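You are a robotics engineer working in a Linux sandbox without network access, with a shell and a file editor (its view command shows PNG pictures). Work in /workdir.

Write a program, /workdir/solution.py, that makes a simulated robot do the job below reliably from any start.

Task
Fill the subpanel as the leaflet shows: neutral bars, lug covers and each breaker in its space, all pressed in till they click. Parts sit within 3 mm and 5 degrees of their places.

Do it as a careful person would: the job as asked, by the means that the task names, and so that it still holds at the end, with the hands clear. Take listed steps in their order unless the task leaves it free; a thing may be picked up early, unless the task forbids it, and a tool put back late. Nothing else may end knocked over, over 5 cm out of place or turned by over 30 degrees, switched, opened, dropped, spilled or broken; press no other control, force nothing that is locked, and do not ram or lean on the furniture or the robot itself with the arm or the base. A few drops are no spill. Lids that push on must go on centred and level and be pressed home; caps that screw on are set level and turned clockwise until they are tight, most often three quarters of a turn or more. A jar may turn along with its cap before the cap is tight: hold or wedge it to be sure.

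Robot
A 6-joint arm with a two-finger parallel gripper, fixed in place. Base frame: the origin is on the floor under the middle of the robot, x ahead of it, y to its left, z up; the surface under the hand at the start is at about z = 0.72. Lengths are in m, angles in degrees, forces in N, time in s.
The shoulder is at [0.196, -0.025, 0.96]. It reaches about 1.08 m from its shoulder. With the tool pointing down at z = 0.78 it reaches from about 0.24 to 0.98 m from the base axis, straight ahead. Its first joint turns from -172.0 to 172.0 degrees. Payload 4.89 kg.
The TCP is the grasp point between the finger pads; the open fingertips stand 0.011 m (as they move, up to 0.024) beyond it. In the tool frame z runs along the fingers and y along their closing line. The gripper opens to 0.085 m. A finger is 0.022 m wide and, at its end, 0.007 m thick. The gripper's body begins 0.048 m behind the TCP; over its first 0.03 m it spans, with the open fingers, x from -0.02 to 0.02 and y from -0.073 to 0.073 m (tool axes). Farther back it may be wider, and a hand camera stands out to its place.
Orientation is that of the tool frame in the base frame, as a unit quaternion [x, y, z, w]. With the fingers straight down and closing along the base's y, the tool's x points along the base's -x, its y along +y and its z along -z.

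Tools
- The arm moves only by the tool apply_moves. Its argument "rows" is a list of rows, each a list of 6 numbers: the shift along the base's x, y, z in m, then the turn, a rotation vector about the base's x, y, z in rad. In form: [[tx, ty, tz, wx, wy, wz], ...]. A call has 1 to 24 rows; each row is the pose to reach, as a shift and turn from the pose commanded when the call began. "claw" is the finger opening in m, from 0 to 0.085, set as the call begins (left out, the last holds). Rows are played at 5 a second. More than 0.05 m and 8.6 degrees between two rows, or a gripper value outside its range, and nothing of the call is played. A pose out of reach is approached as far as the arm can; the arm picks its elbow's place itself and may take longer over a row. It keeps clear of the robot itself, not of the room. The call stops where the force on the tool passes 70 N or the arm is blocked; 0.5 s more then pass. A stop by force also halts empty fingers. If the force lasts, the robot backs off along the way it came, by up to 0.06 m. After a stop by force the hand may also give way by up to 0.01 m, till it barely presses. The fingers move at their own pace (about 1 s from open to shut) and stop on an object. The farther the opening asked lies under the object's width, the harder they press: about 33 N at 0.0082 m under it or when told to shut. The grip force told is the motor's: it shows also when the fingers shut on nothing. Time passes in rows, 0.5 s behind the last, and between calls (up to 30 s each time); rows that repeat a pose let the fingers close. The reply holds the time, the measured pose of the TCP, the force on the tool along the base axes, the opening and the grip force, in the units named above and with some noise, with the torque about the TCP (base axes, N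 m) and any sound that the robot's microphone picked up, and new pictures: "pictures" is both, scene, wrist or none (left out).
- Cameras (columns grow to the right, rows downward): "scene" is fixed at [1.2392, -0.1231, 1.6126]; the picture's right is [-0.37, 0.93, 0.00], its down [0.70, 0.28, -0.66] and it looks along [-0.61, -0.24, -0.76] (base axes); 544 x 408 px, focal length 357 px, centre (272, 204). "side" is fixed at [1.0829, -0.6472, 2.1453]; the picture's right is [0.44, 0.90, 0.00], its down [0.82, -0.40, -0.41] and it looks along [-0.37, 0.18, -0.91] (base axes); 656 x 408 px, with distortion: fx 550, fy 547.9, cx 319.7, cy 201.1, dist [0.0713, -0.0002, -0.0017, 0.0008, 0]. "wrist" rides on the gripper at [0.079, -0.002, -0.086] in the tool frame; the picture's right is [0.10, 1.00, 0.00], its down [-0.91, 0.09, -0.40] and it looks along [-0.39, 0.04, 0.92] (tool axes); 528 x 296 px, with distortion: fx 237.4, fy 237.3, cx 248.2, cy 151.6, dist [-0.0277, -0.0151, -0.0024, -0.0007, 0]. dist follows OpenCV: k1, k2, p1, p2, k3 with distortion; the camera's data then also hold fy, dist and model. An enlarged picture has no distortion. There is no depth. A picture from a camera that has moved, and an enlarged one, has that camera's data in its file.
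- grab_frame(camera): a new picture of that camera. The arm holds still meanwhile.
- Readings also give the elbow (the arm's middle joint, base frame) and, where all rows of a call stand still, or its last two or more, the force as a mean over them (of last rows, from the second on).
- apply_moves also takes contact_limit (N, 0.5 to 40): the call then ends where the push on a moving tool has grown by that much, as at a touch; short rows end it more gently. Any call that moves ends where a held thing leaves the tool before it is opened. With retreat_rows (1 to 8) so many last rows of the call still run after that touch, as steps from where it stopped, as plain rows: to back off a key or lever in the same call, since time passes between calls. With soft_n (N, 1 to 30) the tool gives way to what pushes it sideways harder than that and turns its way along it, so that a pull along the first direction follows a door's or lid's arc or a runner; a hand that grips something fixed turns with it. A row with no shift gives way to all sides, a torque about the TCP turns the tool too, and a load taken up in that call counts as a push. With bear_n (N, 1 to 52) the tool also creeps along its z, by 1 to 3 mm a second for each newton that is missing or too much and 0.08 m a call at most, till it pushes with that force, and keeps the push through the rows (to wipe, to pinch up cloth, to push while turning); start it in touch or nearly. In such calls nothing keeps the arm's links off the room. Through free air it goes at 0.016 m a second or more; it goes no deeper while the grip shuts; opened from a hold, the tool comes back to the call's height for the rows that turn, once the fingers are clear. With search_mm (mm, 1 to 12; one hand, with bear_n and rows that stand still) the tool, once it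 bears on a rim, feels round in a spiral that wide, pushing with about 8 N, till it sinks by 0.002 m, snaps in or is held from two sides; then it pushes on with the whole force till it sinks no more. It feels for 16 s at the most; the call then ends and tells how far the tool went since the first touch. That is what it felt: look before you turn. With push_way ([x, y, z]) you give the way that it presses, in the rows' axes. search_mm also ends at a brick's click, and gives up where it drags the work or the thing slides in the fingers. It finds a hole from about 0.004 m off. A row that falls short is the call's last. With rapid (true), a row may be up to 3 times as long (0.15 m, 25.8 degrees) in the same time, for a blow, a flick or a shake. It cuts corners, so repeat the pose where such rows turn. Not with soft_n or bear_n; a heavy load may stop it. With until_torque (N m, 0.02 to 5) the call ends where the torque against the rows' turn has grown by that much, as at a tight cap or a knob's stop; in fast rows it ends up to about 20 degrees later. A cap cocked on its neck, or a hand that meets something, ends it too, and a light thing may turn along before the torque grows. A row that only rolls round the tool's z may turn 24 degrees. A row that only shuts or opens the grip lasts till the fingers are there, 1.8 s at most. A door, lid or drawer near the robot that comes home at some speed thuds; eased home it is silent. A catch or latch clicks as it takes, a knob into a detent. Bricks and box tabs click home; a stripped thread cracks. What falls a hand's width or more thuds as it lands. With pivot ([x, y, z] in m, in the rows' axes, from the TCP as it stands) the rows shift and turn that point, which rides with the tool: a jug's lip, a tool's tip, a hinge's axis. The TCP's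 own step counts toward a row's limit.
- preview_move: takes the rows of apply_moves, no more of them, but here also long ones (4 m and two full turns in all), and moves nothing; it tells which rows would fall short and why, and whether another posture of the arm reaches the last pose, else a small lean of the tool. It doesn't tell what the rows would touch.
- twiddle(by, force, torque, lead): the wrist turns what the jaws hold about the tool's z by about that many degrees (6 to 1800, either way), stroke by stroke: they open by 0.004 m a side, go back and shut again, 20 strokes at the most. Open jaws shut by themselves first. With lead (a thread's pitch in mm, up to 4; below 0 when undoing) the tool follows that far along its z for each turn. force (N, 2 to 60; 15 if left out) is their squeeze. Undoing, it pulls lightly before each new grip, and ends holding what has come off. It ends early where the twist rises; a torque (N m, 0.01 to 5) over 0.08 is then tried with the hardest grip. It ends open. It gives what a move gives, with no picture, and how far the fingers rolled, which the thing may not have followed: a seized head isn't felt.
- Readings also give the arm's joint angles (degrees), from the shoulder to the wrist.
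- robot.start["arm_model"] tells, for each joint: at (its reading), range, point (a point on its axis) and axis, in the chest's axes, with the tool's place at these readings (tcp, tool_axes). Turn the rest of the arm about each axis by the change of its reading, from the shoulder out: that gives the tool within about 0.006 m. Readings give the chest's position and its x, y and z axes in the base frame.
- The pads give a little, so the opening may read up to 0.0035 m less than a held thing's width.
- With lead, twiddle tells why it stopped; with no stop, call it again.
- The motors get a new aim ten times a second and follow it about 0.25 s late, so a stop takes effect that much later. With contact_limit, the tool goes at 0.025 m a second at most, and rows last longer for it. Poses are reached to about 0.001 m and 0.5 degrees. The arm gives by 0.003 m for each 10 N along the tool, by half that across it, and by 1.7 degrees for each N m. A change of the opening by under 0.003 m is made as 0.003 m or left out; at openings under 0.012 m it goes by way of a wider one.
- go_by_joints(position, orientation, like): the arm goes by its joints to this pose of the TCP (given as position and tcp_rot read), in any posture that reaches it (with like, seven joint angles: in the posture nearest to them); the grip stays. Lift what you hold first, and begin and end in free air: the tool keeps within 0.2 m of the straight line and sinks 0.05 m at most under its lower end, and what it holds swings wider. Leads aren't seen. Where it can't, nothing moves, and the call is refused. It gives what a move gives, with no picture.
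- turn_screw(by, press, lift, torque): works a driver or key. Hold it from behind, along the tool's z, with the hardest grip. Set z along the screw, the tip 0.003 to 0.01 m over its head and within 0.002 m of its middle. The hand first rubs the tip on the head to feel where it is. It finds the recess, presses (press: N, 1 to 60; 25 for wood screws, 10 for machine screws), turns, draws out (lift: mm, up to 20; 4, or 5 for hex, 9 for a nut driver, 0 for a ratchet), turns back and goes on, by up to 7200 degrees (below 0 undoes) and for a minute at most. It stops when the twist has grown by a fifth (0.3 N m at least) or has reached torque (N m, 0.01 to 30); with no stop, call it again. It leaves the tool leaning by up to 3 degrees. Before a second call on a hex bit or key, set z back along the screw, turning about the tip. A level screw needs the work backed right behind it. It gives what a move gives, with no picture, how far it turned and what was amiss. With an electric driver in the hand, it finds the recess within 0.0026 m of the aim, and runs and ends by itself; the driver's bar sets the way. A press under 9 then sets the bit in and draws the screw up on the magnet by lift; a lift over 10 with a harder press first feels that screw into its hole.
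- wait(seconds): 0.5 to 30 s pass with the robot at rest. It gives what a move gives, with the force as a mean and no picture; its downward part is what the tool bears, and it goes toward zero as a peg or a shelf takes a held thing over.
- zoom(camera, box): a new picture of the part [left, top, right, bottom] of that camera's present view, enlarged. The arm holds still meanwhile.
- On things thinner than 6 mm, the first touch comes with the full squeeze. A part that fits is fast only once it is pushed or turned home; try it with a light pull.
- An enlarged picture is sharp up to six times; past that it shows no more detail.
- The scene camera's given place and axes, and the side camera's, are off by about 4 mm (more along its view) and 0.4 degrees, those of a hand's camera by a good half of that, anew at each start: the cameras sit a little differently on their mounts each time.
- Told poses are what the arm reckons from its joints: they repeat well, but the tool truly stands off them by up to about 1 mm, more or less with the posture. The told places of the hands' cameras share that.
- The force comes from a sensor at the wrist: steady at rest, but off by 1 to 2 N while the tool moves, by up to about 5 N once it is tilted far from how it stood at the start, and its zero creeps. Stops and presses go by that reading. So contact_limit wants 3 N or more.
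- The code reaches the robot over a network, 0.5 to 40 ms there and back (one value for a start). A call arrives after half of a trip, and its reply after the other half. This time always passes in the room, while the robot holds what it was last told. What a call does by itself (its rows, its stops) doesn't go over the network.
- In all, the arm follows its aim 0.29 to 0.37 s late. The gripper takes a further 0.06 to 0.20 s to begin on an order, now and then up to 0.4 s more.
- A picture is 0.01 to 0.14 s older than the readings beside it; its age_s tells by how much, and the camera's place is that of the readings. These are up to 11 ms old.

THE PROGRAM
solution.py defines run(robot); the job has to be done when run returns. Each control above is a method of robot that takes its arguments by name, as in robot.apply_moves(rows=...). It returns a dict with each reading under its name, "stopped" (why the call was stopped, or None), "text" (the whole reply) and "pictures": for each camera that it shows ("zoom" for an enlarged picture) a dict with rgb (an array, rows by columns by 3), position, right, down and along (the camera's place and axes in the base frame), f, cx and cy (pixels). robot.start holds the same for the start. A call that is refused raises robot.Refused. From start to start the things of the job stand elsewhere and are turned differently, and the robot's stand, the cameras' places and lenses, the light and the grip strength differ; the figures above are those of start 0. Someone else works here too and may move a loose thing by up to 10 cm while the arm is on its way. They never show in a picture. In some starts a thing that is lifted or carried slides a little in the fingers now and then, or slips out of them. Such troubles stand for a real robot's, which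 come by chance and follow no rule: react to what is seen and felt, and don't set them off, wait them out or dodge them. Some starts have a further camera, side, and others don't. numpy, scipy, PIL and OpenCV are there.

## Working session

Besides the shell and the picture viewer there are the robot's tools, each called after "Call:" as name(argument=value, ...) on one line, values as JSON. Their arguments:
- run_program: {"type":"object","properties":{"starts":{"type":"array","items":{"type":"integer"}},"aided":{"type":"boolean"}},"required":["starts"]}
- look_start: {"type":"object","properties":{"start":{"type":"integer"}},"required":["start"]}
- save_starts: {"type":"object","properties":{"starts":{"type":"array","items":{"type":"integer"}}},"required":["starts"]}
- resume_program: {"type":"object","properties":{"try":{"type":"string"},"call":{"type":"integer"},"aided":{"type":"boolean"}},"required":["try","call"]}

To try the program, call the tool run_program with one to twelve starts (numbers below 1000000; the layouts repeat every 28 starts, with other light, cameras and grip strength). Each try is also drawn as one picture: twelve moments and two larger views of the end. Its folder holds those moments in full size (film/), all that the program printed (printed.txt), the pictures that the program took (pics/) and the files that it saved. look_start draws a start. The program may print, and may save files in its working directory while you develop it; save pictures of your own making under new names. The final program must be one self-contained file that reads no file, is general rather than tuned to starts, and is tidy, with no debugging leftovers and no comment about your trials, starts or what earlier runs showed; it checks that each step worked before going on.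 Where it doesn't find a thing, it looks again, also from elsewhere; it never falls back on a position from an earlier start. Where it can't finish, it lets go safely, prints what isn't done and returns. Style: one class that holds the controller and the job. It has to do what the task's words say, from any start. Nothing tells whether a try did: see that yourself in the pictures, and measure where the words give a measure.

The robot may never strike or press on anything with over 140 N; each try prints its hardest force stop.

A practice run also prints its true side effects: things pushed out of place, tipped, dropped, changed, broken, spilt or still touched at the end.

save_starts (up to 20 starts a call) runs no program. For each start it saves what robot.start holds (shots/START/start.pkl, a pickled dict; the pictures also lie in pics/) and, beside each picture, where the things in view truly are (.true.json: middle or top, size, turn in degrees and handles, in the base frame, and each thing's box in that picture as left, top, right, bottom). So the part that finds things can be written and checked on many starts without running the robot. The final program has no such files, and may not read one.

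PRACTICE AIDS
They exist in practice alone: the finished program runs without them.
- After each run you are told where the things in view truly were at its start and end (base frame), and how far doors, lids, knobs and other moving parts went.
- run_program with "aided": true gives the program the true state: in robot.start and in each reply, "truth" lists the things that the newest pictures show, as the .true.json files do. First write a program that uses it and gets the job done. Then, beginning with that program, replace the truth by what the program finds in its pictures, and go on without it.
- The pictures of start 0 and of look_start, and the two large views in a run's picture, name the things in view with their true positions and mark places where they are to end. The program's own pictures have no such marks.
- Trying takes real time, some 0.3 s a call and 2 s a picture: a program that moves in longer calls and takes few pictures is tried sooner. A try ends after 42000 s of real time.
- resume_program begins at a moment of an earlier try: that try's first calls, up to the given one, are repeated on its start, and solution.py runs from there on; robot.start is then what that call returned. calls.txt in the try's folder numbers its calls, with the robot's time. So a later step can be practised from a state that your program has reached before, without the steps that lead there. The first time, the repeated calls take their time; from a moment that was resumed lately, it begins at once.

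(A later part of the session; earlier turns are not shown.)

View /workdir/view/a.png

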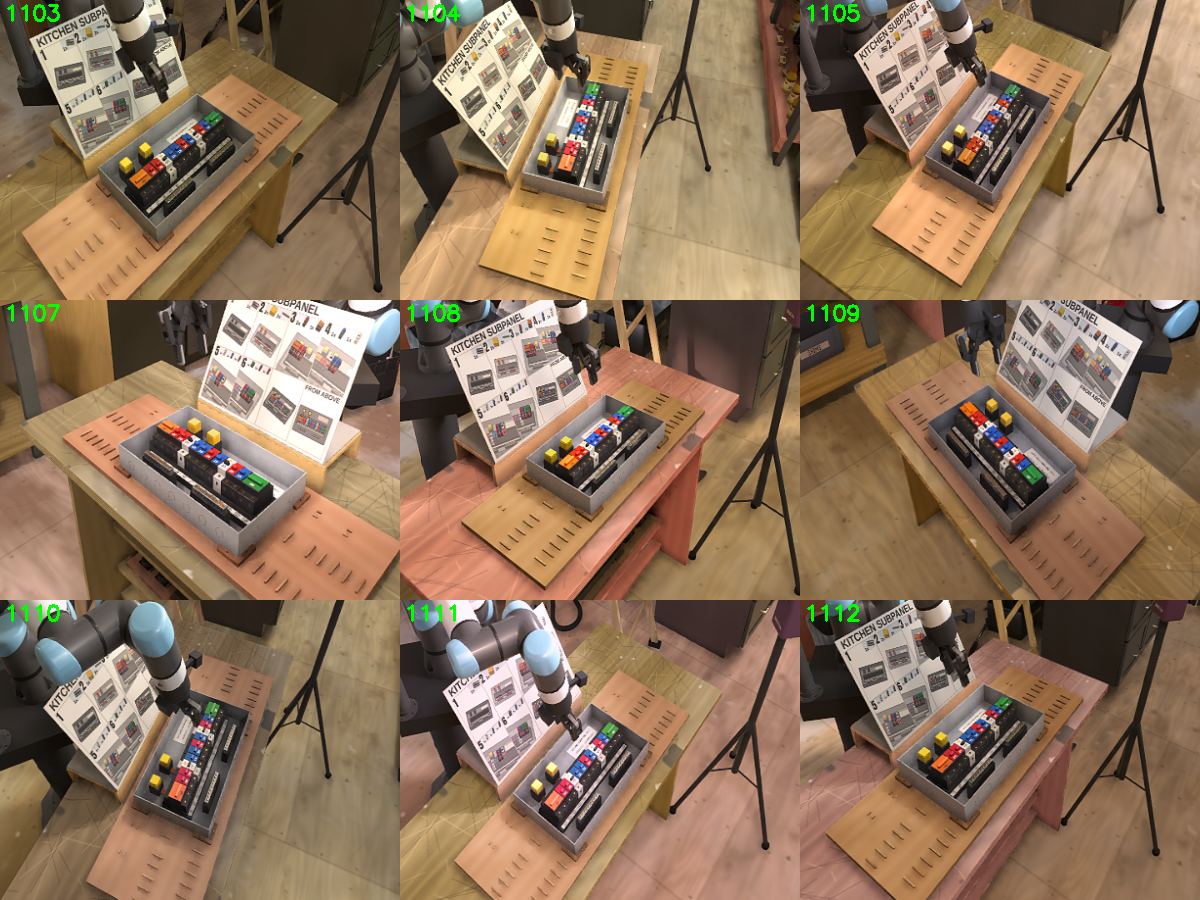

